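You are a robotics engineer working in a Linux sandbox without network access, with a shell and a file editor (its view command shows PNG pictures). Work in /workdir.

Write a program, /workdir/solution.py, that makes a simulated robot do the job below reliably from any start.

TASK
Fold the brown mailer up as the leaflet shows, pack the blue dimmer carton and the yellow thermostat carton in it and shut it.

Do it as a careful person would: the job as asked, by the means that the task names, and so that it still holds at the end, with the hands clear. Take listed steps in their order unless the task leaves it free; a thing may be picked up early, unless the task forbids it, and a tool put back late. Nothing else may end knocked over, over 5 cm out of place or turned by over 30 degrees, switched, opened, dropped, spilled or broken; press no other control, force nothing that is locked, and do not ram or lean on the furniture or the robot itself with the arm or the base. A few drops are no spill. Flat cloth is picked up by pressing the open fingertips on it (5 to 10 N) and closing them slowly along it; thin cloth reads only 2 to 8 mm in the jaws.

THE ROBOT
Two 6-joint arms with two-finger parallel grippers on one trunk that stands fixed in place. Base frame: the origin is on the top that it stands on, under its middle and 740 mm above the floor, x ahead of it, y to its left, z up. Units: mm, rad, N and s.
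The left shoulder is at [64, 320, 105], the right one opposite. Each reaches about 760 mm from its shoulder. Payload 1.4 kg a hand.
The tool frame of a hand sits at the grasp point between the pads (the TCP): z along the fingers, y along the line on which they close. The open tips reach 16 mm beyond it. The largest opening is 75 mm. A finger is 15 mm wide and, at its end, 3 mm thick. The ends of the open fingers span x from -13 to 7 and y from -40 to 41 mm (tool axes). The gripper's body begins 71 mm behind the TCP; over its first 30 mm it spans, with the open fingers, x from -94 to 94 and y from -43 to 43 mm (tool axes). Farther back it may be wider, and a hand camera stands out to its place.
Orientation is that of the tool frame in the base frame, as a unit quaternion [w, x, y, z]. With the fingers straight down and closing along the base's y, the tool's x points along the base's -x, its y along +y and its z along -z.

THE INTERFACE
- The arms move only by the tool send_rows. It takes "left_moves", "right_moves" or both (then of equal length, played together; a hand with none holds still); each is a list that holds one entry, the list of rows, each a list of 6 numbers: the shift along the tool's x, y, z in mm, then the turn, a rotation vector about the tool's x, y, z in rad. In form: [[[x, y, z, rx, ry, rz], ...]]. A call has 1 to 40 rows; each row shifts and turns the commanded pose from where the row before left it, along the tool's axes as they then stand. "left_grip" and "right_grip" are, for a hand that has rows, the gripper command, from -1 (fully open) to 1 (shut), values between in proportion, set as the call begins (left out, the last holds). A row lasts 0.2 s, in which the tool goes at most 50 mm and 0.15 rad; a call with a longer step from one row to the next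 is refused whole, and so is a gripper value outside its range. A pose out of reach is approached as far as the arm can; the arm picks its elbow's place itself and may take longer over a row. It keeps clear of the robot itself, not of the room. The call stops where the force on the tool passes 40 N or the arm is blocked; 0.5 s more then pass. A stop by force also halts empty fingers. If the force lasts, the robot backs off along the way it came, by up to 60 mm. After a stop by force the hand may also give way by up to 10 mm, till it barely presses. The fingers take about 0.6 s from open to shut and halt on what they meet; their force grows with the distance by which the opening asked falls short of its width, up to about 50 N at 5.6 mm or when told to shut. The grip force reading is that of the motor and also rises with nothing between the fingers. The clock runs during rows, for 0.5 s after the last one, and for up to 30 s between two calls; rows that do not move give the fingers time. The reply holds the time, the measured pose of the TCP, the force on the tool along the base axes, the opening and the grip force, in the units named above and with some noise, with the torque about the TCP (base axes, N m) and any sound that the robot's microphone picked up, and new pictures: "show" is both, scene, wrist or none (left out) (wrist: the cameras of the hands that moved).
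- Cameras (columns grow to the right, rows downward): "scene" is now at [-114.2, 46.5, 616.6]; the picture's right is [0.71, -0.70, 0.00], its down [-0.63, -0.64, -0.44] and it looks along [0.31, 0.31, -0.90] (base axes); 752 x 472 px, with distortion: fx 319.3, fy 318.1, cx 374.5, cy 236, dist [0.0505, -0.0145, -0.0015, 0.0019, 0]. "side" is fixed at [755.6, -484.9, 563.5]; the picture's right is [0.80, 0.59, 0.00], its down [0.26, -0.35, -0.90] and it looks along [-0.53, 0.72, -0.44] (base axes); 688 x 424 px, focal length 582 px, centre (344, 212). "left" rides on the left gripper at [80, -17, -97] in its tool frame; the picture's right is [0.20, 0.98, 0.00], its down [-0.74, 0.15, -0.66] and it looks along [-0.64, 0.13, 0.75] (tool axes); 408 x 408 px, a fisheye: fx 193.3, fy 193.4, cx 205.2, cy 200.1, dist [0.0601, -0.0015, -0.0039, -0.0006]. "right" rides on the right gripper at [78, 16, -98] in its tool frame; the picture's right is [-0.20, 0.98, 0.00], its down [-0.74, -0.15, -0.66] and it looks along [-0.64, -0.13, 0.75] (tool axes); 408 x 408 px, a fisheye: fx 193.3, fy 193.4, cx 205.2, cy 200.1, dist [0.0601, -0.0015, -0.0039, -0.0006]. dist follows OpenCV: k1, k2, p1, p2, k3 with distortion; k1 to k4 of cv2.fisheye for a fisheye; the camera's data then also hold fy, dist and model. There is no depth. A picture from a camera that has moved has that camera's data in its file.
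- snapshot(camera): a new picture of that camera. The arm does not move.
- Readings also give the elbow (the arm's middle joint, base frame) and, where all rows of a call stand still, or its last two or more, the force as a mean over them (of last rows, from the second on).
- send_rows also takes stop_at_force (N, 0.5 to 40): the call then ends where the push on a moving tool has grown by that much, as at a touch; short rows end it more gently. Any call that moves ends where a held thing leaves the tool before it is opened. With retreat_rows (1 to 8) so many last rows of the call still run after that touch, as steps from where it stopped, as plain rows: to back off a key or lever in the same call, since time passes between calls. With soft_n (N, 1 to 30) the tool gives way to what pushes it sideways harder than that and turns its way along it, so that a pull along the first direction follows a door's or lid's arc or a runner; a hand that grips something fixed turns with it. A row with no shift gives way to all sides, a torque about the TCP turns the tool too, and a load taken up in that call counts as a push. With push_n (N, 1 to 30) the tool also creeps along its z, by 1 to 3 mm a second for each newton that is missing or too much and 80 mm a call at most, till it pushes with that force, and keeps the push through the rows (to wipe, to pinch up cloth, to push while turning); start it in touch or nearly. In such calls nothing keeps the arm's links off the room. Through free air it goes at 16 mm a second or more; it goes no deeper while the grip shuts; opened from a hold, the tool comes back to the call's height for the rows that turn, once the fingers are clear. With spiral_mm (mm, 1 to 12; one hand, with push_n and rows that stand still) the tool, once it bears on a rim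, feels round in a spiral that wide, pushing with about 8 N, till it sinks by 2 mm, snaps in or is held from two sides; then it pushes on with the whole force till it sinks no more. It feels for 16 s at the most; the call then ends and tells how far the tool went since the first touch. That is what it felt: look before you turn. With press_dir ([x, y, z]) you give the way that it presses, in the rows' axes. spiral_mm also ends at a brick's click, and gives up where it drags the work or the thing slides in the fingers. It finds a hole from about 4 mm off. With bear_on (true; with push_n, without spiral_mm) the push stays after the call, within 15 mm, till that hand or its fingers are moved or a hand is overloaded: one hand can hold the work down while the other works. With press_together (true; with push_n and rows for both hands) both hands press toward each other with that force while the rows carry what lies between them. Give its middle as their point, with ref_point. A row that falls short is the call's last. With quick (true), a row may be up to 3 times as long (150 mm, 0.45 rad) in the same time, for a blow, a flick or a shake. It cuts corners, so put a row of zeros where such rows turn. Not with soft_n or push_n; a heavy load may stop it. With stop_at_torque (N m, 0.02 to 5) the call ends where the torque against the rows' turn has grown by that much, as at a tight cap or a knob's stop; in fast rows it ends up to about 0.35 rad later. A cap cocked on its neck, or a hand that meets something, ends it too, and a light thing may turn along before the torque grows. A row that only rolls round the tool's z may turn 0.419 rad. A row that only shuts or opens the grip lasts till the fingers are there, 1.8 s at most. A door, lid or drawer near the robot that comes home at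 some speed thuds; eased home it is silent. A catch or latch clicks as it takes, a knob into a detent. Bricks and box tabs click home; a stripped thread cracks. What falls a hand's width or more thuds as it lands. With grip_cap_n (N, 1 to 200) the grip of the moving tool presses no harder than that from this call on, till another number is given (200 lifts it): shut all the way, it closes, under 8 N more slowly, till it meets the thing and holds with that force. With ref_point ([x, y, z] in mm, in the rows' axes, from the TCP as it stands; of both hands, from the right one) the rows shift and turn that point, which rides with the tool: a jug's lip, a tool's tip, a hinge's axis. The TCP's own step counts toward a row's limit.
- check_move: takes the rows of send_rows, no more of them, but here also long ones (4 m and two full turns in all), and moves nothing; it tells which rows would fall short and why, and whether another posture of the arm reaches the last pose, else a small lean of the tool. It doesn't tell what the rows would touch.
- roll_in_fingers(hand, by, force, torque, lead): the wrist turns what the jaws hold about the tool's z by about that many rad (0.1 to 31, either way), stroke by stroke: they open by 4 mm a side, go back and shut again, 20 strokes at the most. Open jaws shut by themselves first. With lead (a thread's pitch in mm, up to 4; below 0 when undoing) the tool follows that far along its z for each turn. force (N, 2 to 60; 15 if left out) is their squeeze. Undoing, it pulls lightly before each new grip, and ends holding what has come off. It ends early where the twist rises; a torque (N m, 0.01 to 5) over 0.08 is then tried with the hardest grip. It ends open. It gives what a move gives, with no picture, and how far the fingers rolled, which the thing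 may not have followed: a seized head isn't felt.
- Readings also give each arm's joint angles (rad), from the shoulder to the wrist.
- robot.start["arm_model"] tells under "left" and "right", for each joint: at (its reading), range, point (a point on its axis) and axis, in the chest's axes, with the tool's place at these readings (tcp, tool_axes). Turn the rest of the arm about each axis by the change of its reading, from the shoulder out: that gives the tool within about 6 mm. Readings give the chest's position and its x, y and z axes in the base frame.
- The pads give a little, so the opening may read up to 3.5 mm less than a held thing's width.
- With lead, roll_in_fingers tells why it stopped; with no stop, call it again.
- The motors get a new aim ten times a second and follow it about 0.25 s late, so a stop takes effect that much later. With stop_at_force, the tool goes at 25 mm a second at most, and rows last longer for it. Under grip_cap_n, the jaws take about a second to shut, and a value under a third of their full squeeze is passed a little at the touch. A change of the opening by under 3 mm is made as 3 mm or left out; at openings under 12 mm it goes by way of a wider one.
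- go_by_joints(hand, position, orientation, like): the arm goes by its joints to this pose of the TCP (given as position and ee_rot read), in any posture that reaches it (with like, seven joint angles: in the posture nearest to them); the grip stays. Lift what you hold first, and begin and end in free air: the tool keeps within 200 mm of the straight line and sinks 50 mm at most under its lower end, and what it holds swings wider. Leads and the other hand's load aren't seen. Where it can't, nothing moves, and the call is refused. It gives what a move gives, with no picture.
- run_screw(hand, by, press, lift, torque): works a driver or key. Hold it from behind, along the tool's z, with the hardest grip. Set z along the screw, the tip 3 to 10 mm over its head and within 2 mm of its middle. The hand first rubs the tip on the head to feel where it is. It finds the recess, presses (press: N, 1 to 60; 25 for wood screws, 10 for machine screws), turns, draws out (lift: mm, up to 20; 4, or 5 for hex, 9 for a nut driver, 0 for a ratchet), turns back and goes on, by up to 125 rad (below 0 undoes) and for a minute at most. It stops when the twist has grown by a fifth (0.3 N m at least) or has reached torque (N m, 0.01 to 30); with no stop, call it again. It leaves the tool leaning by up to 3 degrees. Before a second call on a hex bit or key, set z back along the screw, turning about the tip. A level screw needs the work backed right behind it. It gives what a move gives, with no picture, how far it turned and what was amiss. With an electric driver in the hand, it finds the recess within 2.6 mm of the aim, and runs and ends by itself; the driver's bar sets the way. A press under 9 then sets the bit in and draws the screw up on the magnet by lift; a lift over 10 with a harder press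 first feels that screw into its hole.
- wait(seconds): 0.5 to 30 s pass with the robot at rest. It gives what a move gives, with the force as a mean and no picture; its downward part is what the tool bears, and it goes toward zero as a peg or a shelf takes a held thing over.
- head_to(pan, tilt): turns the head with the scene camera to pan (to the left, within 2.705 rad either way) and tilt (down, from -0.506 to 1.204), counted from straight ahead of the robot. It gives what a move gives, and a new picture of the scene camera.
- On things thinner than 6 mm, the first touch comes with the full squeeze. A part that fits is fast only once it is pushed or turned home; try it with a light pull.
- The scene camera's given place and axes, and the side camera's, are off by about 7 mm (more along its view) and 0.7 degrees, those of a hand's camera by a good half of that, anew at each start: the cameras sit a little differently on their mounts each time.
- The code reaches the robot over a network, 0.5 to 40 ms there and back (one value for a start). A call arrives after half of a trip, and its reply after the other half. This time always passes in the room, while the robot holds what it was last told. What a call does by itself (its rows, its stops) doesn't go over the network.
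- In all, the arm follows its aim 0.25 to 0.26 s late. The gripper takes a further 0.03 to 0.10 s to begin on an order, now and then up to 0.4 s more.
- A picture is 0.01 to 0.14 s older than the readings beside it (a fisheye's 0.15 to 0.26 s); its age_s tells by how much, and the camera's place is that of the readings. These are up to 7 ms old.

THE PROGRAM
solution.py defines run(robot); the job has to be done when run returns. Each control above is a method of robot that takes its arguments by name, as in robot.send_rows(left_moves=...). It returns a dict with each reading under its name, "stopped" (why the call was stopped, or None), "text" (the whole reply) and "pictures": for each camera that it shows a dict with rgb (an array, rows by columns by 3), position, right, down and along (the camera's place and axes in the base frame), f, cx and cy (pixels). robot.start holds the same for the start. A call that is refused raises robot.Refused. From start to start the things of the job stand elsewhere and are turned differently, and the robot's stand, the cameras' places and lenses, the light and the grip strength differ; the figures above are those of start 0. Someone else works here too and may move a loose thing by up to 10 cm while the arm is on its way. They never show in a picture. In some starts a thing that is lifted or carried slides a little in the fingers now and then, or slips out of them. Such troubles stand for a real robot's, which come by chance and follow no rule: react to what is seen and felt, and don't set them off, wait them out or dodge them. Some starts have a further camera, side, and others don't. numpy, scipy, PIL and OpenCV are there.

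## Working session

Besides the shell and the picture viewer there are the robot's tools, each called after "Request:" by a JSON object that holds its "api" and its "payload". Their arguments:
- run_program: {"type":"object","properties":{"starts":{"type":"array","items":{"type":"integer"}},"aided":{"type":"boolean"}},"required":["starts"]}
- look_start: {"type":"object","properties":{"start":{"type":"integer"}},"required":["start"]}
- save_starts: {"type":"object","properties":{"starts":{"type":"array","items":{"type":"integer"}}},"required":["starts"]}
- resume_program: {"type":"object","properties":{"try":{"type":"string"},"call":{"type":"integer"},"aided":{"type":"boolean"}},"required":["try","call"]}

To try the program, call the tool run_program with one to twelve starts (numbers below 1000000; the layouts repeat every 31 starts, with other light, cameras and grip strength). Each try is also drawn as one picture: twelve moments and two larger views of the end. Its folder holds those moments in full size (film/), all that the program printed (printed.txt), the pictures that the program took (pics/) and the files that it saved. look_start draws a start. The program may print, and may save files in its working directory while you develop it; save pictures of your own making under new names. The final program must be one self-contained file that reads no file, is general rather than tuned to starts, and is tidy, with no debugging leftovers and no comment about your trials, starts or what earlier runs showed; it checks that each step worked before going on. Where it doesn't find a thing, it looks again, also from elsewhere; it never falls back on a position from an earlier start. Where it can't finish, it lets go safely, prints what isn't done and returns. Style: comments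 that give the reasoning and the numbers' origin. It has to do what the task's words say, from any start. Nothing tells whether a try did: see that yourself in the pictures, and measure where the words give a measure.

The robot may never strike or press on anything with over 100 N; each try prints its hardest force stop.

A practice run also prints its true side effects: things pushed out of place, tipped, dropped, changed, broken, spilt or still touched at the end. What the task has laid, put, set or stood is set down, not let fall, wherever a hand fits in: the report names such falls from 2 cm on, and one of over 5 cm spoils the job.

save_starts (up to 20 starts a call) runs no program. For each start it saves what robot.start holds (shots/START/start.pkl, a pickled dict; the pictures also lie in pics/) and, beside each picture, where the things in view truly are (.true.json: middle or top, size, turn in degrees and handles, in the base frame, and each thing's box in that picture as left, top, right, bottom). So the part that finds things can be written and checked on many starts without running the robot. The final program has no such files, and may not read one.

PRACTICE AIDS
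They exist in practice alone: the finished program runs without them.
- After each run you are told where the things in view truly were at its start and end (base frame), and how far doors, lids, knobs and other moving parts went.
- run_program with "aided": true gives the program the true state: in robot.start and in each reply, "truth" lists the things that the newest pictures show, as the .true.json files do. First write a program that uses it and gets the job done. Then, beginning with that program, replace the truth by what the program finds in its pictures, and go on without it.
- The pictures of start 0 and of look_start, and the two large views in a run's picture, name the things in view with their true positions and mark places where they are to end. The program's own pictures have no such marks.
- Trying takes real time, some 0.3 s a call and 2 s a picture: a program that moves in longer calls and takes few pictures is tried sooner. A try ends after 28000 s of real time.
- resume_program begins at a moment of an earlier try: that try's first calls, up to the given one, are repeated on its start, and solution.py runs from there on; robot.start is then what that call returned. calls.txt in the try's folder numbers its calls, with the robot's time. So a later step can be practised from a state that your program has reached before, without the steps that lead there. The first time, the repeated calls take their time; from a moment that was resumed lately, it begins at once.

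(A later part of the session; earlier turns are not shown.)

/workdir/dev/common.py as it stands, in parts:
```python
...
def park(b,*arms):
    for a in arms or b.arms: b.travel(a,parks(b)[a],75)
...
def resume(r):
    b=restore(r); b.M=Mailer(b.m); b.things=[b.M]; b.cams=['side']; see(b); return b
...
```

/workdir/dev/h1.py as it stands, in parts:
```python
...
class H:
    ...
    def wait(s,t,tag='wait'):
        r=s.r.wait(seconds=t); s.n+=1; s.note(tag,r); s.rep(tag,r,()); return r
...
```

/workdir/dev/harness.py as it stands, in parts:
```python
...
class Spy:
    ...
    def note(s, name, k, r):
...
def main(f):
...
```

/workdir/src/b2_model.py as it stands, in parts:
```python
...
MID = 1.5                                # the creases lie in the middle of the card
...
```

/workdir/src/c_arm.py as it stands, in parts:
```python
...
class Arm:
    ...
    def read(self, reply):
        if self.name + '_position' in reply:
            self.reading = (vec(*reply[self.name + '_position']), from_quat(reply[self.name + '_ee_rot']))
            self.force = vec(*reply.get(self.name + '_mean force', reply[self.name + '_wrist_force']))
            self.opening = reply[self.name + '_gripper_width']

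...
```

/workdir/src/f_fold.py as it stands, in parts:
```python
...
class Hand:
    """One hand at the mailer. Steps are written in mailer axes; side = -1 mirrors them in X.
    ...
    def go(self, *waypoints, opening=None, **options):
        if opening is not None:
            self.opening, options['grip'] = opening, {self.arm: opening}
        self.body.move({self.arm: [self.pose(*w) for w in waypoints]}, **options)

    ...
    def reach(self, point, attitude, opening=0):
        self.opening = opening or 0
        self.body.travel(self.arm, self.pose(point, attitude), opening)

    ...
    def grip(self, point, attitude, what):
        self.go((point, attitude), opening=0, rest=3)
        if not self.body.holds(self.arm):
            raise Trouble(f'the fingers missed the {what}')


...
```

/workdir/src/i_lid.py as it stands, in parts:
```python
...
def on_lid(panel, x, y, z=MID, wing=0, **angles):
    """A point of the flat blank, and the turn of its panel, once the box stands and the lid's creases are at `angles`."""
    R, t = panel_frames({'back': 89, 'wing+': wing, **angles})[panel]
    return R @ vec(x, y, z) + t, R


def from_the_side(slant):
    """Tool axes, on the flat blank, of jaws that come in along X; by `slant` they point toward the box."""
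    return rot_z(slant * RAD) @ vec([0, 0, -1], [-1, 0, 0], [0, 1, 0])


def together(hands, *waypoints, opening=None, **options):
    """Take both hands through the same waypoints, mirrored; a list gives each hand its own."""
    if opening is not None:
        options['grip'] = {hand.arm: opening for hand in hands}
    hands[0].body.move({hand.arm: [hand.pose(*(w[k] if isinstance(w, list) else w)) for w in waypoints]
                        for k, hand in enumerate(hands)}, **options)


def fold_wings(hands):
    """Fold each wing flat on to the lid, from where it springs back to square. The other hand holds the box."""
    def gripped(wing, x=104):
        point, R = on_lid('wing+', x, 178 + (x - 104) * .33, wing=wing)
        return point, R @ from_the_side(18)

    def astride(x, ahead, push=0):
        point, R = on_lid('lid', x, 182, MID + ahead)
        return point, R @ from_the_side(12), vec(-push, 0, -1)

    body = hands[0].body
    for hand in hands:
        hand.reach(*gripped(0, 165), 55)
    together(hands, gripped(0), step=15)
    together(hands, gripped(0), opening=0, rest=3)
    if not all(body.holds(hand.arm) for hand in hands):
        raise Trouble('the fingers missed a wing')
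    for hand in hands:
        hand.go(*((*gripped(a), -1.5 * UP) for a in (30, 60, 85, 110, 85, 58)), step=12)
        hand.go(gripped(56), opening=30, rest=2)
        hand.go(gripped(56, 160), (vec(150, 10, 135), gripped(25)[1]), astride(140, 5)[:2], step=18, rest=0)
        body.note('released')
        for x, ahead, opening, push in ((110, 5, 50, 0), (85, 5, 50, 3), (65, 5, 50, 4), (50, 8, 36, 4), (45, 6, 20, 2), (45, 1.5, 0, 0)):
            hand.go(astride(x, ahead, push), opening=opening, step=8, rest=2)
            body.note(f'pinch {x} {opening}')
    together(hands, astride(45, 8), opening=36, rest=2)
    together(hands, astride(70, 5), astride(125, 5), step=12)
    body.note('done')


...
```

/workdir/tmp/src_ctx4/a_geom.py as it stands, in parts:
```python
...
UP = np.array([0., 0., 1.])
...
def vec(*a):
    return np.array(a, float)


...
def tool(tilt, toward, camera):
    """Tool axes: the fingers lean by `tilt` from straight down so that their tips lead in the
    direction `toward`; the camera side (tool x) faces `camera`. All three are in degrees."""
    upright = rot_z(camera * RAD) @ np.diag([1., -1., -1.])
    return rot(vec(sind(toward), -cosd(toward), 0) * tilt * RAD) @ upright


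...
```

```bash
cd /workdir; cat src/a_geom.py; cat src/f_fold.py
```

```text
import cv2
import numpy as np
from scipy.ndimage import map_coordinates
from scipy.optimize import least_squares
from scipy.spatial.distance import cdist

RAD = np.pi / 180
UP = np.array([0., 0., 1.])


class Trouble(Exception):
    """A step could not be done; the text says which."""


# ------------------------------------------------------------------ geometry

def vec(*a):
    return np.array(a, float)


def unit(v):
    return np.asarray(v, float) / np.linalg.norm(v)


def rot(w):
    return cv2.Rodrigues(np.array(w, float))[0]


def rot_z(a):
    return rot([0, 0, a])


def rotvec(R):
    v = vec(R[2, 1] - R[1, 2], R[0, 2] - R[2, 0], R[1, 0] - R[0, 1]) / 2
    s, c = np.linalg.norm(v), (np.trace(R) - 1) / 2
    if c < -.9:
        return cv2.Rodrigues(R)[0][:, 0]
    return v * (np.arctan2(s, c) / s if s > 1e-9 else 1)


def from_quat(q):
    v = np.array(q[1:], float)
    return rot(unit(v) * 2 * np.arctan2(np.linalg.norm(v), q[0]))


def wrap(a):
    return (a + np.pi) % (2 * np.pi) - np.pi


def sind(a):
    return np.sin(np.asarray(a) * RAD)


def cosd(a):
    return np.cos(np.asarray(a) * RAD)


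def tool(tilt, toward, camera):
    """Tool axes: the fingers lean by `tilt` from straight down so that their tips lead in the
    direction `toward`; the camera side (tool x) faces `camera`. All three are in degrees."""
    upright = rot_z(camera * RAD) @ np.diag([1., -1., -1.])
    return rot(vec(sind(toward), -cosd(toward), 0) * tilt * RAD) @ upright


# ------------------------------------------------------------------ the arms' kinematics
# Link lengths and ranges are those of robot.start["arm_model"]. The wrist axes are such that
# the inverse has a closed form, so every row can be checked before it is sent.

JOINT_LOW = vec(-2.583, -1.536, .035, -1.536, -1.536, -2.059)
JOINT_HIGH = vec(3.019, 2.059, 3.054, 1.536, 1.536, 2.059)
JOINT_STIFFNESS = vec(80, 80, 80, 10, 10, 10) * 1e3      # N mm per rad, from sag under known pushes
WRIST_TO_TCP = vec(44, 0, 166.3)
TIP = vec(0, 0, 16)                      # middle of the fingertips, in tool axes


def forward(q, shoulder):
    a, b, c = np.cumsum(q[1:4])
    r = 20 + 264 * np.sin(a) + 245 * np.sin(b) - 60 * np.cos(b) + 74 * np.sin(c)
    z = 264 * np.cos(a) + 245 * np.cos(b) + 60 * np.sin(b) + 74 * np.cos(c)
    R = rot_z(q[0]) @ rot([0, c, 0]) @ rot([q[4], 0, 0]) @ rot_z(q[5])
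    return shoulder + vec(r * np.cos(q[0]), r * np.sin(q[0]), z) + R @ WRIST_TO_TCP, R


def inverse(p, R, shoulder):
    """Joint angles for a TCP pose, and how far the arm is from being stretched out (100 mm as one)."""
    w = p - R @ WRIST_TO_TCP - shoulder
    q1 = np.arctan2(w[1], w[0])
    m = rot_z(-q1) @ R
    c = np.arctan2(m[0, 2], m[2, 2]) % (2 * np.pi)
    r, z = np.hypot(w[0], w[1]) - 20 - 74 * np.sin(c), w[2] - 74 * np.cos(c)
    fore, d = np.hypot(245, 60), np.hypot(r, z)
    e = np.arccos(np.clip((d * d - 264 ** 2 - fore ** 2) / (2 * 264 * fore), -1, 1))
    a = np.arctan2(r, z) - np.arctan2(fore * np.sin(e), 264 + fore * np.cos(e))
    q3 = e + np.arctan2(60, 245)
    q = vec(q1, a, q3, c - a - q3, -np.arcsin(np.clip(m[1, 2], -1, 1)), np.arctan2(m[1, 0], m[1, 1]))
    return q, (510 - d) / 100


def to_segment(points, a, b):
    u = np.clip((points - a) @ (b - a) / ((b - a) @ (b - a)), 0, 1)
    return np.linalg.norm(points - a - u[:, None] * (b - a), axis=1)


# Balls round the hand's camera, rack ends, fingertips and wrist (tool axes, radius); their sizes and
# those of the robot's foot, upper arm and mast are fitted to what check_move refuses.
HAND_BALLS = vec([88, 0, -108, 20], [17, 0, -112, 20], [-79, 50, -72, 15], [-79, -50, -72, 15], [0, 35, -15, 24],
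                 [0, -35, -15, 24], [-60, 0, -157, 40])


def body_gap(q, shoulder):
    """How far (mm) the hand is from its own arm and from the head's mast."""
    p, R = forward(q, shoulder)
    balls, out = HAND_BALLS[:, :3] @ R.T + p, vec(np.cos(q[0]), np.sin(q[0]), 0)
    pivot = shoulder + 20 * out
    elbow = pivot + 264 * (np.sin(q[1]) * out + np.cos(q[1]) * UP)
    rods = ((shoulder - 105 * UP, pivot, 54), (pivot, elbow, 45), (vec(25, 0, 0), vec(-181, 0, 612), 35))
    return min((to_segment(balls, a, b) - HAND_BALLS[:, 3]).min() - radius for a, b, radius in rods)


def arm_balls(q, shoulder, opening):
    """Balls (x, y, z, radius) that wrap the whole arm: fingers, the plate that they run on, motor, camera, links."""
    p, R = forward(q, shoulder)
    w, camera = opening / 2, -17 * np.sign(shoulder[1])
    half = vec([0, w + 1, 9, 7], [-7, w + 3, -8, 12], [-14, w + 5, -32, 18], [-10, w + 8, -56, 18], [-48, w + 5, -50, 16],
               [-80, 33, -82, 18], [-44, 33, -84, 18], [-8, 33, -84, 18], [-78, 10, -72, 18])
    hand = np.vstack([np.stack([half, half * [1, -1, 1, 1]], 1).reshape(-1, 4), [-44, 0, -120, 32], [-44, 0, -162, 34],
                      [10, camera * .4, -118, 12], [35, camera * .6, -114, 12], [60, camera * .8, -110, 12],
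                      [86, camera, -104, 17]])
    out = vec(np.cos(q[0]), np.sin(q[0]), 0)
    upper, fore, last = (np.sin(a) * out + np.cos(a) * UP for a in np.cumsum(q[1:4]))
    wrist = p - R @ WRIST_TO_TCP
    links = [wrist - 74 * last - u * fore for u in np.linspace(0, 245, 8)] + [wrist + 58 * np.cross(last, np.cross(UP, out))]
    links += [shoulder + 20 * out + u * upper for u in np.linspace(0, 264, 7)]
    return np.vstack([np.c_[hand[:, :3] @ R.T + p, hand[:, 3]], np.c_[links, np.repeat([36, 45], [8, 8])]])


def gap_between(a, b):
    return (cdist(a[:, :3], b[:, :3]) - a[:, 3:] - b[:, 3]).min()


# ------------------------------------------------------------------ cameras

class View:
    """A picture with its lens and the best known place of its camera."""

    def __init__(self, picture):
        self.rgb = picture['rgb']
        self.fisheye = picture.get('model') == 'fisheye'
        self.dist = picture.get('dist', [0] * 5)
        self.focal = vec(picture['f'], picture.get('fy', picture['f']))
        self.centre = vec(picture['cx'], picture['cy'])
        u, _, v = np.linalg.svd(np.array([picture[k] for k in ('right', 'down', 'along')]).T)
        self.R, self.t = u @ v, np.array(picture['position'], float)
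        self.smooth = cv2.GaussianBlur(self.rgb.astype(np.float32), (0, 0), .7)

    def project(self, points, shift=None):
        """Pixels of points; far outside the picture for those that the lens cannot see."""
        R, t = (self.R, self.t) if shift is None else self.shifted(shift)
        c, d = (np.asarray(points, float) - t) @ R, self.dist
        if self.fisheye:
            r = np.hypot(c[..., 0], c[..., 1]) + 1e-9
            angle = np.arctan2(r, c[..., 2])
            a2 = angle * angle
            k = angle * (1 + a2 * (d[0] + a2 * (d[1] + a2 * (d[2] + a2 * d[3])))) / r
            x, y, seen = c[..., 0] * k, c[..., 1] * k, angle < 1.3
        else:
            z = np.maximum(c[..., 2], 1e-3)
            x, y = c[..., 0] / z, c[..., 1] / z
            r2 = x * x + y * y
            k, seen = 1 + r2 * (d[0] + r2 * (d[1] + r2 * d[4])), r2 < 2.6
            x, y = (x * k + 2 * d[2] * x * y + d[3] * (r2 + 2 * x * x),
                    y * k + d[2] * (r2 + 2 * y * y) + 2 * d[3] * x * y)
        return np.where(seen[..., None], np.stack([x, y], -1) * self.focal + self.centre, -1e4)

    def shifted(self, shift):
        """The camera's pose after a small move: three mm, then three turns as mm at 200 mm."""
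        return rot(shift[3:] / 200) @ self.R, self.t + shift[:3]

    def move(self, shift):
        self.R, self.t = self.shifted(shift)

    def jacobian(self, points, normals):
        """How far the points' pixels go along `normals` for each part of a small camera move."""
        uv = self.project(points)
        return np.array([((self.project(points, e) - uv) * normals).sum(1) for e in np.eye(6) * .01]).T / .01

    def across(self, points, tangents, outward):
        """Pixels of edge points and the edge's normals in the picture, pointing outward."""
        uv = self.project(points)
        along = self.project(points + tangents) - uv
        n = np.c_[along[:, 1], -along[:, 0]]
        n /= np.linalg.norm(n, axis=1)[:, None] + 1e-9
        return uv, n * np.sign(((self.project(points + outward) - uv) * n).sum(1))[:, None]


def sample(image, uv, outside=0.):
    return map_coordinates(image, [uv[..., 1], uv[..., 0]], order=1, cval=outside)


def profiles(image, uv, normals, reach, outside=0.):
    """The image across each edge point, at every half pixel up to `reach`."""
    s = np.arange(-reach, reach + .01, .5)
    return s, sample(image, uv[:, None] + normals[:, None] * s[:, None], outside)


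def peaks(s, strength, least):
    """Where each profile's edge strength peaks (the centroid of the peak), and whether it does."""
    k, top = strength.argmax(1), strength.max(1)
    w = np.clip(strength - top[:, None] / 2, 0, None) * (abs(np.arange(len(s)) - k[:, None]) < 4)
    return (w * s).sum(1) / (w.sum(1) + 1e-9), (top > least) & (k > 0) & (k < len(s) - 1)



# ------------------------------------------------------------------ folding

class Rehearsal:
    """Stands in for the Body, moves nothing, and notes the least room that a step leaves to the joints."""

    def __init__(self, body, enough=-9):
        self.arms, self.enough, self.room, self.tightest, self.balls = body.arms, enough, 9, None, {}

    def move(self, paths, **_):
        for arm, poses in paths.items():
            for pose in poses if isinstance(poses, list) else [poses]:
                q, room = arm.solve(pose)
                self.balls[arm] = arm.balls(q, 30)
                if len(self.balls) == 2:
                    room = min(room, (gap_between(*self.balls.values()) - 10) / 200)
                if room < self.room:
                    self.room, self.tightest = room, (arm, pose)
        if self.room < self.enough:
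            raise Trouble('no room')

    def travel(self, arm, pose, opening):
        self.move({arm: pose})

    def touch(self, poses):
        self.move(poses)
        return list(poses)

    def holds(self, arm, least=0):
        return True

    def where(self, arm, expected):
        return expected


class Hand:
    """One hand at the mailer. Steps are written in mailer axes; side = -1 mirrors them in X.
    A waypoint is (point, attitude) or (point, attitude, force). The point is that of the trailing fingertip.
    An attitude is (tilt, toward, camera, pitch): the first three as for tool(), and by the pitch the
    fingertips swing away from the camera's side. Where toward is None, or the attitude is given as the tool's axes,
    the point lies midway between the fingertips."""

    def __init__(self, body, arm, mailer, side):
        self.body, self.arm, self.mailer, self.side, self.opening = body, arm, mailer, side, 0

    def axes(self):
        return rot_z(self.mailer.pose[2]) @ np.diag([self.side, 1, 1])

    def pose(self, point, attitude, force=None):
        R = attitude
        if isinstance(attitude, tuple):
            tilt, toward, camera, pitch = attitude
            R = tool(tilt, toward or 0, camera) @ rot([0, -pitch * RAD, 0])
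            if toward is not None:
                point = point + R[:, 1] * np.sign(R[:2, 1] @ (cosd(toward), sind(toward))) * self.opening / 2
        pose = placed(self.mailer.pose, [0, 0, 0]) + self.axes() @ point, self.axes() @ R * (1, self.side, 1)
        return pose if force is None else self.arm.loaded(pose, self.axes() @ force)

    def miss(self, point, attitude):
        """From a waypoint to where the fingertips are, in mailer axes."""
        expected = self.pose(point, attitude)[0]
        return self.axes().T @ (self.body.where(self.arm, expected) - expected)

    def go(self, *waypoints, opening=None, **options):
        if opening is not None:
            self.opening, options['grip'] = opening, {self.arm: opening}
        self.body.move({self.arm: [self.pose(*w) for w in waypoints]}, **options)

    def follow(self, *waypoints, **options):
        """Go through waypoints one at a time, and make up at each for what the fingertips fell short by at the last:
        the creases' forces are known only roughly, and the arm is soft."""
        lag = np.zeros(3)
        for point, attitude, *force in waypoints:
            self.go((point + lag, attitude, *force), **options)
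            lag -= .8 * self.miss(point, attitude)
            lag *= min(1, 30 / (np.linalg.norm(lag) + 1e-9))
            self.body.note(f'follow {point} lag {lag}')
        return lag

    def reach(self, point, attitude, opening=0):
        self.opening = opening or 0
        self.body.travel(self.arm, self.pose(point, attitude), opening)

    def touch(self, point, attitude):
        self.body.touch({self.arm: self.pose(point, attitude)})

    def bear(self, point, attitude, force):
        """Set the fingertips on the card from right above and press on it."""
        self.go((point + 8 * UP, attitude), step=15, rest=0)
        self.go((point, attitude), (point, attitude, force), step=7)

    def grip(self, point, attitude, what):
        self.go((point, attitude), opening=0, rest=3)
        if not self.body.holds(self.arm):
            raise Trouble(f'the fingers missed the {what}')


class Crease:
    """A crease that lies on the table, by one of its points and the way in which its panel lies when flat."""

    def __init__(self, point, away):
        self.point, self.away = vec(*point, MID), vec(*away, 0)

    def ray(self, angle):
        return self.away * cosd(angle) + UP * sind(angle)

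    def at(self, angle, radius, outside=0):
        """A point of the panel when it is folded to `angle`, or a point so far off its outer side."""
        return self.point + self.ray(angle) * radius - self.ray(angle + 90) * outside

    def push(self, angle, radius, attitude, force=0, down=0):
        """The waypoint of a fingertip that pushes the panel to `angle`."""
        return self.at(angle, radius, 3), attitude, self.ray(angle + 90) * force - down * UP


def prise(hand, crease, length, attitude, angle, push, lift):
    """Lift a flap that lies flat by its bare edge, far enough to leave it standing a little open. No fingertip
    fits under the card, so it is pushed against the edge, thrice as hard as it has to lift, and holds by friction."""
    def edge(a, push, lift, inward=0):
        return crease.at(a, length + 2 - inward, .5), attitude, crease.ray(a + 90) * lift - crease.ray(a) * push

    before = crease.at(0, length + 14, .5)
    for _ in range(4):
        hand.touch(before, attitude)
        # It slides up to the edge while it bears on the table, so that it meets the edge at its very foot.
        hand.go((before, attitude, -4 * UP), edge(0, 4, -4, 8), edge(0, push, -4), step=8)
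        hand.go(*(edge(a, push, lift) for a in np.linspace(0, angle, 4)[1:]), step=14)
        # Had it slipped off, the push would have carried the hand some 4 mm a newton past the edge.
        point = edge(angle, 0, 0)[0]
        held = np.linalg.norm(point + hand.miss(point, attitude) - crease.point) > length - 2 * push
        hand.body.note(f'lifted {held}')
        back = [edge(angle - 8, 0, 0)] if held else [(edge(min(angle + 15, 42), 0, 0)[0], attitude)]
        hand.go(*back, (edge(angle - 8, 0, 0, -20)[0], attitude), (before + 8 * crease.away + 25 * UP, attitude), step=20)
        if held:
            return
    raise Trouble('a flap could not be lifted by its edge')


def take_edge(hand, crease, length, attitude, depth, what):
    """Grip a panel whose edge stands a little off the table. The hand cannot lie flatter than 36 degrees,
    so one finger goes under the edge and lifts the panel that far first."""
    hand.go((crease.at(0, length + 24) + 28 * UP, attitude), (crease.at(0, length + 16) + 9 * UP, attitude),
            (crease.at(0, length - 16) + 9 * UP, attitude), step=10, rest=0, opening=50)
    hand.go(*((crease.at(a, length - 25), attitude) for a in (12, 24, 36)), (crease.at(36, length - depth), attitude), step=16)
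    hand.body.note('under')
    hand.grip(crease.at(38, length - depth), attitude, what)


def press_over(wall, toward, pitch, tilts):
    """Waypoints that press a wall on to 160 degrees, from where it springs back to upright. From 140 degrees on its
    ears bear on the side flaps, so that takes 30 N; the push is kept so steep that the mailer does not slide."""
    return [wall.push(a, 50, (tilt, toward, 0, pitch), force, down)
            for tilt, (a, force, down) in zip(tilts, ((135, 5, 4), (148, 12, 5), (160, 26, 4)))]


def raise_back_wall(body, mailer, side):
    """Stand the back wall up, and leave the front wall a little open."""
    front, back = (Hand(body, arm, mailer, side) for arm in body.arms[::side])
    floor, front_wall, back_wall = Crease((-52, 59), (0, -1)), Crease((-52, -59), (0, -1)), Crease((-15, 59), (0, 1))

    # The back wall's crease is broken first, by lifting the floor. A crease is weaker once it has been bent;
    # lifted from the lid's end, the lid's own crease would give and the wall would never rise.
    on_wall, steep, upright = vec(-20, 92, 4), (15, -90, 0, 8), (4, 90, 0, 3)
    back.reach(on_wall + 45 * UP, steep)
    front.reach(floor.at(0, 210) + 45 * UP, upright)
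    back.bear(on_wall, steep, vec(0, -5, -26))
    prise(front, floor, 180.3, upright, 39, 11, 3)

    # That leaves the front wall's edge in the air. Gripped and brought down again, it holds the mailer.
    def gripped(angle):
        return front_wall.at(angle, 30), (90 - angle, 90, 0, 8)

    take_edge(front, floor, 180.3, gripped(38)[1], 32, 'front wall')
    front.go(*((floor.at(a, 118) + front_wall.ray(40) * 30, gripped(40)[1]) for a in (25, 12, 0)), (*gripped(40), -5 * UP), step=12)
    back.go((on_wall, steep), (on_wall + 60 * UP, steep), (vec(0, 220, 95), (25, -90, 0, 15)), (vec(0, 310, 85), (40, -90, 0, 20)))
    front.go((*gripped(55), vec(0, 8, -20)), step=10)
    body.note('held')

    # The back wall has no free edge: swung up by the tuck, it leaves room under the lid to push the wall itself.
    chain, low = Crease((10, 59), (0, 1)), (52, -90, 0, 14)

    def swung(angle, radius):
        return chain.at(angle, radius), (min(90 - angle, 54), -90, 0, min(14 + angle / 2, 30))

    take_edge(back, chain, 232.5, low, 45, 'tuck')
    back.go(*(swung(a, 187) for a in (50, 65, 80, 95, 80, 65, 50)), step=22, rest=0)
    back.go(swung(48, 186), opening=40, rest=2)
    back.go(swung(46, 255), (vec(10, 290, 110), (48, -90, 0, 25)))
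    back.go((vec(0, 250, 40), low), (vec(-15, 130, 22), low), (vec(-15, 90, 42), low), back_wall.push(88, 52, low),
            back_wall.push(105, 52, low, 4), opening=0, step=15)
    body.note('pushed')
    front.go((*gripped(35), vec(0, 10, -16)), step=10)                 # ducks under the lid
    back.go(back_wall.push(120, 51, (44, -90, 0, 14), 4, 2), *press_over(back_wall, -90, 14, (36, 30, 24)), step=7, rest=2)
    body.note('pressed')
    back.go(*(back_wall.push(a, 50, (tilt, -90, 0, 14)) for a, tilt in ((140, 34), (120, 44), (100, 52))),
            (vec(-15, 110, 45), low), (vec(0, 215, 50), low), step=15)
    front.go(gripped(35), step=12, rest=0)
    front.go((front_wall.at(24, 34, 2), gripped(38)[1]), opening=40, rest=1)
    front.go((front_wall.at(28, 85), gripped(38)[1]), (vec(-30, -190, 55), (40, 90, 0, 8)))
    mailer.angles.update(back=82, front=24)


def raise_front_wall(body, mailer, side):
    """Push the front wall over, from under its raised edge. The holder stands on the floor, before the lid."""
    hand, holder = (Hand(body, arm, mailer, side) for arm in body.arms[::side])
    wall, low = Crease((-52, -59), (0, -1)), (46, 90, 0, 4)
    on_floor, steep = vec(70, 8, 4), (10, 180, 0, 10)
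    hand.reach(wall.at(0, 95) + 35 * UP, low)
    holder.reach(on_floor + vec(10, 0, 70), steep)
    holder.bear(on_floor, steep, vec(0, -3, -25))
    body.note('held')
    hand.go((wall.at(0, 76) + 11 * UP, low), (wall.at(0, 51) + 11 * UP, low), step=10, rest=0)
    hand.follow(*(wall.push(a, 50, low, force) for a, force in ((40, 3), (60, 5), (80, 5), (100, 5), (120, 5), (137, 6))), step=8)
    hand.go(wall.push(146, 50, (41, 90, 0, 4), 15), wall.push(150, 50, (41, 90, 0, 4), 26), step=8, rest=2)
    body.note('pressed')
    hand.go(*(wall.push(a, 50, low) for a in (140, 120, 95)), (wall.at(50, 70), low), (wall.at(40, 120), (35, 90, 0, 8)), step=15)
    holder.go((on_floor, steep), (on_floor + vec(10, 0, 70), steep))
    mailer.angles['front'] = 82


def carry(body, mailer, side, goal):
    """Take the mailer by its standing front wall and slide it to the goal pose."""
    hand = Hand(body, body.arms[::side][1], mailer, side)
    wall, angle = Crease((45, -59), (0, -1)), mailer.angles['front']
    attitude = (90 - angle, 90, 0, 15)
    hand.reach(wall.at(angle, 90, 25), attitude, 50)
    hand.go((wall.at(angle, 35, 25), attitude), step=15, rest=0)
    hand.grip(wall.at(angle, 35), attitude, 'front wall')
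    body.note('gripped')
    start, path = mailer.pose, []
    for u in np.linspace(0, 1, 7)[1:]:
        mailer.pose = start + np.r_[(goal - start)[:2], wrap(goal[2] - start[2])] * u
        path.append(hand.pose(wall.at(angle, 35) + 2 * UP, attitude))
    body.move({hand.arm: path}, step=15)
    body.note('turned')
    hand.go((wall.at(angle, 34, 20), attitude), opening=40, rest=2)
    hand.go((wall.at(angle, 90, 20), attitude))
```

```bash
cd /workdir; python3 - <<'E'
s=open('src/i_lid.py').read()
a=s.index('def fold_wings(hands):')
s=s[:a]+'''def on_wing(wing, x=104):
    point, R = on_lid('wing+', x, 178 + (x - 104) * .33, wing=wing)
    return point, R @ from_the_side(18)


def take_wings(*hands):
    for hand in hands:
        hand.reach(*on_wing(0, 165), 55)
        hand.go(on_wing(0), step=15)
        hand.grip(*on_wing(0), 'wing')


def fold_tuck(hand):
    """Twist the tuck over from the side, then pinch it flat on to the lid, from where it springs back to square."""
    def gripped(angle, x=54):
        point, R = on_lid('tuck', x, 263, tuck=angle)
        return point, R @ from_the_side(2)

    def astride(y, ahead, push=0, x=45):
        point, R = on_lid('lid', x, y, MID + ahead)
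        return point, R @ from_the_side(10), -push * UP

    hand.reach(*gripped(0, 102), 60)
    hand.go(gripped(0), step=15)
    hand.grip(*gripped(0), 'tuck')
    hand.go(*((*gripped(a), -3 * UP) for a in np.linspace(0, 108, 5)), step=10)
    hand.body.note('twisted')
    hand.go(*(gripped(a) for a in (80, 55)), step=10)
    hand.go(gripped(55), opening=36, rest=2)
    hand.go(gripped(55, 100), astride(295, 8, x=100), rest=0)
    hand.go(astride(292, 8), opening=50, step=15)
    hand.body.note('over')
    for y, ahead, opening, push in ((240, 6, 50, 3), (215, 5, 50, 4), (205, 8, 36, 4), (203, 6, 20, 2), (203, 1.5, 0, 0)):
        hand.go(astride(y, ahead, push), opening=opening, step=8, rest=2)
        hand.body.note(f'pinch {y} {opening}')
    hand.go(astride(203, 12), opening=40, rest=2)
    hand.go(astride(203, 12, x=100), astride(200, 5, x=160), step=12)
    hand.body.note('tuck done')
    hand.mailer.angles['tuck'] = 95


def fold_wings(hands):
    """Fold each wing flat on to the lid, from where it springs back to square. The other hand holds the box."""
    def astride(x, ahead, push=0):
        point, R = on_lid('lid', x, 178, MID + ahead)
        return point, R @ from_the_side(12), vec(-push, 0, -1)

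    body = hands[0].body
    for hand in hands:
        hand.go(*((*on_wing(a), -1.5 * UP) for a in (30, 60, 85, 110, 85, 58)), step=12)
        hand.go(on_wing(56), opening=30, rest=2)
        hand.go(on_wing(56, 160), (vec(150, 10, 135), on_wing(25)[1]), astride(140, 5)[:2], step=18, rest=0)
        body.note('released')
        for x, ahead, opening, push in ((110, 5, 50, 0), (85, 5, 50, 3), (65, 5, 50, 4), (50, 8, 36, 4), (45, 6, 20, 2), (45, 1.5, 0, 0)):
            hand.go(astride(x, ahead, push), opening=opening, step=8, rest=2)
        body.note('pinched')
    together(hands, astride(45, 8), opening=36, rest=2)
    together(hands, astride(70, 5), astride(125, 5), step=12)
    body.note('wings done')
    hands[0].mailer.angles.update({'wing+': 95, 'wing-': 95})


def shut_lid(presser, hand):
    """One hand presses the lid down, the other steers the tuck in behind the front wall."""
    across, pushing = (62, 140, -40, 0), (54, 135, -45, 0)

    def on_corner(lid, force=0, along=20, above=0):
        R = tool(*across[:3])
        corner = on_lid('lid', 35, 236.2, lid=lid)[0] + (2 + above) * UP
        return corner + along * R[:, 2] - 6 * R[:, 0], across, vec(0, -.2, -1) * force

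    body = hand.body
    presser.reach(*on_corner(0, above=25)[:2])
    for lid, force, along in ((3, 3, 15), (15, 6, 18), (28, 6, 22), (40, 5, 26), (50, 4, 28), (56, 3, 28)):
        presser.go(on_corner(lid, force, along), step=10)
        body.note(f'lid {lid}')
    hand.mailer.angles.update(lid=56)
    body.mark()
    hand.reach(vec(45, -90, 95), pushing)
    for y, force in ((-62, 0), (-52, 2), (-44, 3)):
        hand.go((vec(30, y, 86), pushing, vec(0, force, 0)), step=8)
        body.note(f'tuck {y}')
    for lid, force in ((62, 4), (68, 5), (73, 5)):
        presser.go(on_corner(lid, force, 28), step=6)
        body.note(f'lid {lid}')
    hand.go((vec(45, -80, 92), pushing), (vec(110, -120, 110), pushing), step=12)
    body.note('left')
    presser.go(on_corner(82, 6, 28, 5), on_corner(90, 10, 28, 10), step=6)
    body.note('down')
    presser.go(on_corner(90, 16, 28, 10), step=6)
    body.note('pressed')
    presser.go(on_corner(90, 0, 28, 14), on_corner(90, 0, 28, 70), step=10)
    body.note('done')
'''
open('src/i_lid.py','w').write(s)
E
cat > dev/x8.py <<'E'
def ex(r):
    b=resume(r); L,R=b.arms; b.cams=['side']; real=type(r._r).__name__!='Fake'; b.who='lr'
    if not real: b.M.angles={}
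    b.M.angles.update(back=89,front=89,lid=0,tuck=0,**{k+s:90 for k in('outer','top','inner','front ear','back ear') for s in '+-'})
    H=[Hand(b,R,b.M,1),Hand(b,L,b.M,-1)]
    take_wings(H[1]); fold_tuck(H[0]); take_wings(H[0]); fold_wings(H); b.mark(); shut_lid(*H); park(b); r.wait(seconds=5); b.note('end'); b.mark()
run=main(ex)
E
cat b.sh; cat tmp/dry.py; cat dev/harness.py; ./b.sh x8 runs/061_start8/state453.pkl; for x in 270 317; do N=3 python3 tmp/dry.py 8 $x -7 -91 | tail -5; grep LOADED tmp/out.txt; done
```

```text
#!/bin/bash
# b.sh EXPERIMENT [state.pkl] : dev build
cd /workdir; cat src/*.py dev/harness.py dev/common.py > solution.py
[ -n "$2" ] && python3 -c "print('STATE='+repr(open('$2','rb').read()))" >> solution.py
cat dev/$1.py >> solution.py; python3 -m py_compile solution.py
# dry run against an ideal robot: checks code, reach and row limits. dry.py START [x y yaw]
import sys,pickle,json,glob,os,numpy as np
sys.path.insert(0,'/workdir'); os.chdir('/workdir/tmp')
import solution as S
from scipy.spatial.transform import Rotation as Rot
class Fake:
    class Refused(Exception): pass
    def __init__(s,st):
        s.start=pickle.load(open(f'../shots/{st}/start.pkl','rb')); s.start['truth']=json.load(open(f'../shots/{st}/pics/000_scene.true.json'))['things']
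        if len(sys.argv)>2:
            m=[t for t in s.start['truth'] if t['name']=='brown mailer'][0]; m['centre'][:2]=map(float,sys.argv[2:4]); m['yaw']=float(sys.argv[4])
        s.cur=dict(s.start); s.cur['stopped']=None; s.cur['text']=''; s.track=[]
    def send_rows(s,**k):
        for h in('left','right'):
            if h+'_moves' in k:
                p=np.array(s.cur[h+'_position'],float);R=S.from_quat(s.cur[h+'_ee_rot']); assert len(k[h+'_moves'][0])<=40
                if h+'_grip' in k: s.cur[h+'_gripper_width']=37.5*(1-k[h+'_grip'])
                for r in k[h+'_moves'][0]:
                    assert np.linalg.norm(r[:3])<=50 and np.linalg.norm(r[3:])<=.15,r
                    p=p+R@r[:3];R=R@S.rot(r[3:])
                q=Rot.from_matrix(R).as_quat(); s.cur[h+'_position']=list(p); s.cur[h+'_ee_rot']=[q[3],*q[:3]]
        return dict(s.cur)
    def __getattr__(s,n): return lambda **k:dict(s.cur)
F=Fake(int(sys.argv[1]))
if hasattr(S,"STATE"):
    st=pickle.loads(S.STATE)
    for h,(o,m,c) in zip(("left","right"),st["arms"]):
        q=Rot.from_matrix(c[1]).as_quat()
        for d in (F.cur,F.start): d[h+"_position"]=list(c[0]); d[h+"_ee_rot"]=[q[3],*q[:3]]
_l=S.Arm.loaded
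def _ld(s,p,f):
    if s.solve(_l(s,p,f))[1]<.02: S.P("LOADED OUT",p[0],f)
    return p
S.Arm.loaded=_ld
S.Body.holds=lambda *a,**k:True
S.run(F)
#S.run(Fake(int(sys.argv[1])))
t=open('out.txt').read().split('\n'); print('\n'.join(t[-int(os.environ.get('N',8)):]))

# ================================================================== DEV HARNESS
import pickle, time, traceback
np.set_printoptions(precision=1, suppress=True, linewidth=220)
_OUT = open('out.txt', 'w')
def P(*a): print(*a, file=_OUT, flush=True)
class Spy:
    def __init__(s, robot):
        s._r = robot; s.start = robot.start; s.Refused = robot.Refused; s.T = {}; s.log = []; s.n = 0; s.t = 0; s.body = None; s.tag = ''
        s.note('start', {}, robot.start)
    def note(s, name, k, r):
        s.t = r.get('t', s.t)
        if r.get('truth'):
            s.T = {t['name'].replace('brown mailer ', ''): t for t in r['truth']}
            if 'brown mailer' in s.T: s.M = s.T['brown mailer']
        cm = {a.name: (a.command, a.offset.copy(), a.mount) for a in s.body.arms} if s.body else None
        s.log.append(dict(n=s.n, name=name, tag=s.tag, args={a: b for a, b in k.items() if 'moves' not in a}, reply=dict(r), cmd=cm))
        if r.get('stopped') or 'out of reach' in r.get('text', ''):
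            P(f'  !! call {s.n} {s.tag}:', (r.get('stopped') or [l for l in r['text'].split('\n') if 'reach' in l][0])[:260])
        for l in r.get('text', '').split('\n'):
            if any(w in l for w in ('sound', 'click', 'heard', 'thud')): P(f'  ~~ call {s.n} {s.tag}:', l[:160])
    def __getattr__(s, name):
        def f(**k):
            r = getattr(s._r, name)(**k); s.n += 1; s.note(name, k, r); return r
        return f
    def pose(s): return vec(*s.M['centre'][:2], s.M['yaw'] * RAD)
    def ang(s, n): return s.T[n]['now'] if n in s.T else float('nan')
    def hinges(s):
        sh = lambda n: ''.join(w[0] for w in n.split())
        return ' '.join(f"{sh(n)}={v['now']:.0f}" for n, v in sorted(s.T.items()) if abs(v.get('now', 0)) > 1.5)
    def rep(s, tag, *arms):
        t = f'{s.n} {tag}:'
        if hasattr(s, 'M'):
            m = s.pose(); Rm = rot_z(m[2]); c = vec(m[0], m[1], 0)
            for a in arms:
                p = a.pose()[0]
                t += f" {a.name[0]} {Rm.T @ (p - c)} e{Rm.T @ (p - a.aim()[0])} F{Rm.T @ a.force} w{a.opening:.0f}"
            t += f" | M{s.M['centre'][:2]} {s.M['yaw']} t{s.M['tilt']} " + s.hinges()
        P(t)
def main(f):
    def run(robot):
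        spy = Spy(robot); t0 = time.process_time()
        try: f(spy)
        except Exception as e: P('EXC', ' < '.join(f'{f.name}:{f.lineno}' for f in traceback.extract_tb(e.__traceback__)[:0:-1]), repr(e)[:200])
        P(f'calls {spy.n} t {spy.t} cpu {time.process_time() - t0:.0f}')
        pickle.dump(spy.log, open('log.pkl', 'wb'))
    return run
EXC move:537 < go:802 < fold_tuck:1175 < ex:1369 Trouble('the right hand cannot reach [ 324. -168.  143.]')
calls 485 t 0.0 cpu 0

LOADED OUT [ 323.7 -168.   142.6] [0. 0. 0.]
EXC move:537 < go:802 < fold_tuck:1175 < ex:1369 Trouble('the right hand cannot reach [ 371. -168.  143.]')
calls 485 t 0.0 cpu 0

LOADED OUT [ 370.7 -168.   142.6] [0. 0. 0.]
```

```bash
cd /workdir; python3 - <<'E'
s=open('src/i_lid.py').read()
s=s.replace("""    hand.go(astride(203, 12, x=100), astride(200, 5, x=160), step=12)
    hand.body.note('tuck done')
""","""    hand.go(astride(200, 12, x=100)[:2], on_wing(0), step=12)
    hand.body.note('tuck done')
    hand.grip(*on_wing(0), 'wing')
""")
open('src/i_lid.py','w').write(s)
E
sed -i 's/ take_wings(H\[0\]);//' dev/x8.py
./b.sh x8 runs/061_start8/state453.pkl; for x in 270 317; do N=3 python3 tmp/dry.py 8 $x -7 -91 | tail -5; grep LOADED tmp/out.txt; done
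```

```text
EXC move:537 < go:802 < shut_lid:1225 < ex:1370 Trouble('the left hand cannot reach [152. 105. 110.]')
calls 557 t 0.0 cpu 0

EXC move:537 < go:802 < shut_lid:1225 < ex:1370 Trouble('the left hand cannot reach [199. 105. 110.]')
calls 557 t 0.0 cpu 0
```

```bash
cd /workdir; sed -i 's/hand.go((vec(45, -80, 92), pushing), (vec(110, -120, 110), pushing), step=12)/hand.go((vec(45, -80, 92), pushing), (vec(75, -95, 100), pushing), step=12)/' src/i_lid.py
./b.sh x8 runs/061_start8/state453.pkl; for x in 270 317; do N=3 python3 tmp/dry.py 8 $x -7 -91 | tail -5; grep LOADED tmp/out.txt; done
```

```text
STATE 574
calls 574 t 0.0 cpu 0

STATE 574
calls 574 t 0.0 cpu 0
```

Request:
{"api": "resume_program", "payload": {"try": "061_start8", "call": 453, "aided": true}}

```text
start 8: the program ran to its end; ended at 760 s after 124 calls; force stops 0; side effects: none; picture: runs/070_start8/film.png
truly, at the start (base frame, mm): brown mailer middle [219.0, 135.0, 2.0], turned 94.0 degrees; blue dimmer carton middle [252.0, 468.0, 19.0], turned 48.0 degrees; brown mailer inside top [215.0, 135.0, 3.0], turned 94.0 degrees; yellow thermostat carton middle [185.0, 528.0, 17.0], turned 48.0 degrees; order board middle [220.0, 497.0, 4.0], turned 48.0 degrees; brown mailer left inner wall middle [233.0, -59.0, 2.0], turned to 0.0 degrees (shut 90.0, open 0.0); brown mailer left wall top middle [230.0, -25.0, 2.0], turned to 0.0 degrees (shut 90.0, open 0.0); brown mailer left front ear middle [316.0, 25.0, 2.0], turned to -0.0 degrees (shut 90.0, open 0.0); brown mailer left outer wall middle [228.0, 10.0, 2.0], turned to -0.0 degrees (shut 90.0, open 0.0); brown mailer right inner wall middle [205.0, 328.0, 2.0], turned to 0.0 degrees (shut 90.0,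 open 0.0); brown mailer right wall top middle [207.0, 294.0, 2.0], turned to 0.0 degrees (shut 90.0, open 0.0); brown mailer left back ear middle [138.0, 12.0, 2.0], turned to 0.0 degrees (shut 90.0, open 0.0); brown mailer right back ear middle [122.0, 244.0, 2.0], turned to 0.0 degrees (shut 90.0, open 0.0); brown mailer right outer wall middle [210.0, 259.0, 2.0], turned to -0.0 degrees (shut 90.0, open 0.0)
truly, at the end (base frame, mm): brown mailer middle [368.0, -21.0, 2.0], turned -83.0 degrees; blue dimmer carton middle [255.0, 470.0, 19.0], turned 47.0 degrees; yellow thermostat carton middle [383.0, 11.0, 12.0], turned 10.0 degrees; order board middle [224.0, 505.0, 4.0], turned 47.0 degrees; brown mailer right wall top middle [379.0, -110.0, 65.0], turned to 90.2 degrees (shut 90.0, open 0.0); brown mailer right outer wall middle [380.0, -114.0, 33.0], turned to 89.6 degrees (shut 90.0, open 0.0); brown mailer right lid wing middle [375.0, -97.0, 80.0], turned to 102.9 degrees (shut 90.0, open 0.0); brown mailer right inner wall middle [379.0, -106.0, 34.0], turned to 89.2 degrees (shut 90.0, open 0.0); brown mailer left wall top middle [358.0, 69.0, 65.0], turned to 84.5 degrees (shut 90.0, open 0.0); brown mailer left outer wall middle [357.0, 72.0, 33.0], turned to 89.6 degrees (shut 90.0, open 0.0); brown mailer left lid wing middle [356.0, 60.0, 80.0], turned to 90.7 degrees (shut 90.0, open 0.0); brown mailer left inner wall middle [358.0, 65.0, 34.0], turned to 94.8 degrees (shut 90.0, open 0.0); brown mailer tuck flap middle [311.0, -28.0, 115.0], turned to 72.1 degrees (shut 90.0, open 0.0); brown mailer front wall middle [310.0, -28.0, 33.0], turned to 90.7 degrees (shut 90.0, open 0.0); brown mailer lid middle [380.0, -19.0, 98.0], turned to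 53.4 degrees (shut 90.0, open 0.0); brown mailer back wall middle [427.0, -14.0, 33.0], turned to 90.8 degrees (shut 90.0, open 0.0)
truly, parts that move: brown mailer left inner wall turns from 90 (shut) to 0 (open) degrees: 0 at the start, 0 to 94.8 on the way, 94.8 at the end; brown mailer left wall top turns from 90 (shut) to 0 (open) degrees: 0 at the start, 0 to 84.8 on the way, 84.5 at the end; brown mailer left front ear turns from 90 (shut) to 0 (open) degrees: -0 at the start, -0 to -0 on the way, -0 at the end; brown mailer left outer wall turns from 90 (shut) to 0 (open) degrees: -0 at the start, -0 to 89.6 on the way, 89.6 at the end; brown mailer right inner wall turns from 90 (shut) to 0 (open) degrees: 0 at the start, 0 to 89.2 on the way, 89.2 at the end; brown mailer right wall top turns from 90 (shut) to 0 (open) degrees: 0 at the start, 0 to 90.5 on the way, 90.2 at the end; brown mailer left back ear turns from 90 (shut) to 0 (open) degrees: 0 at the start, 0 to 0 on the way, 0 at the end; brown mailer right back ear turns from 90 (shut) to 0 (open) degrees: 0 at the start, 0 to 0 on the way, 0 at the end
```

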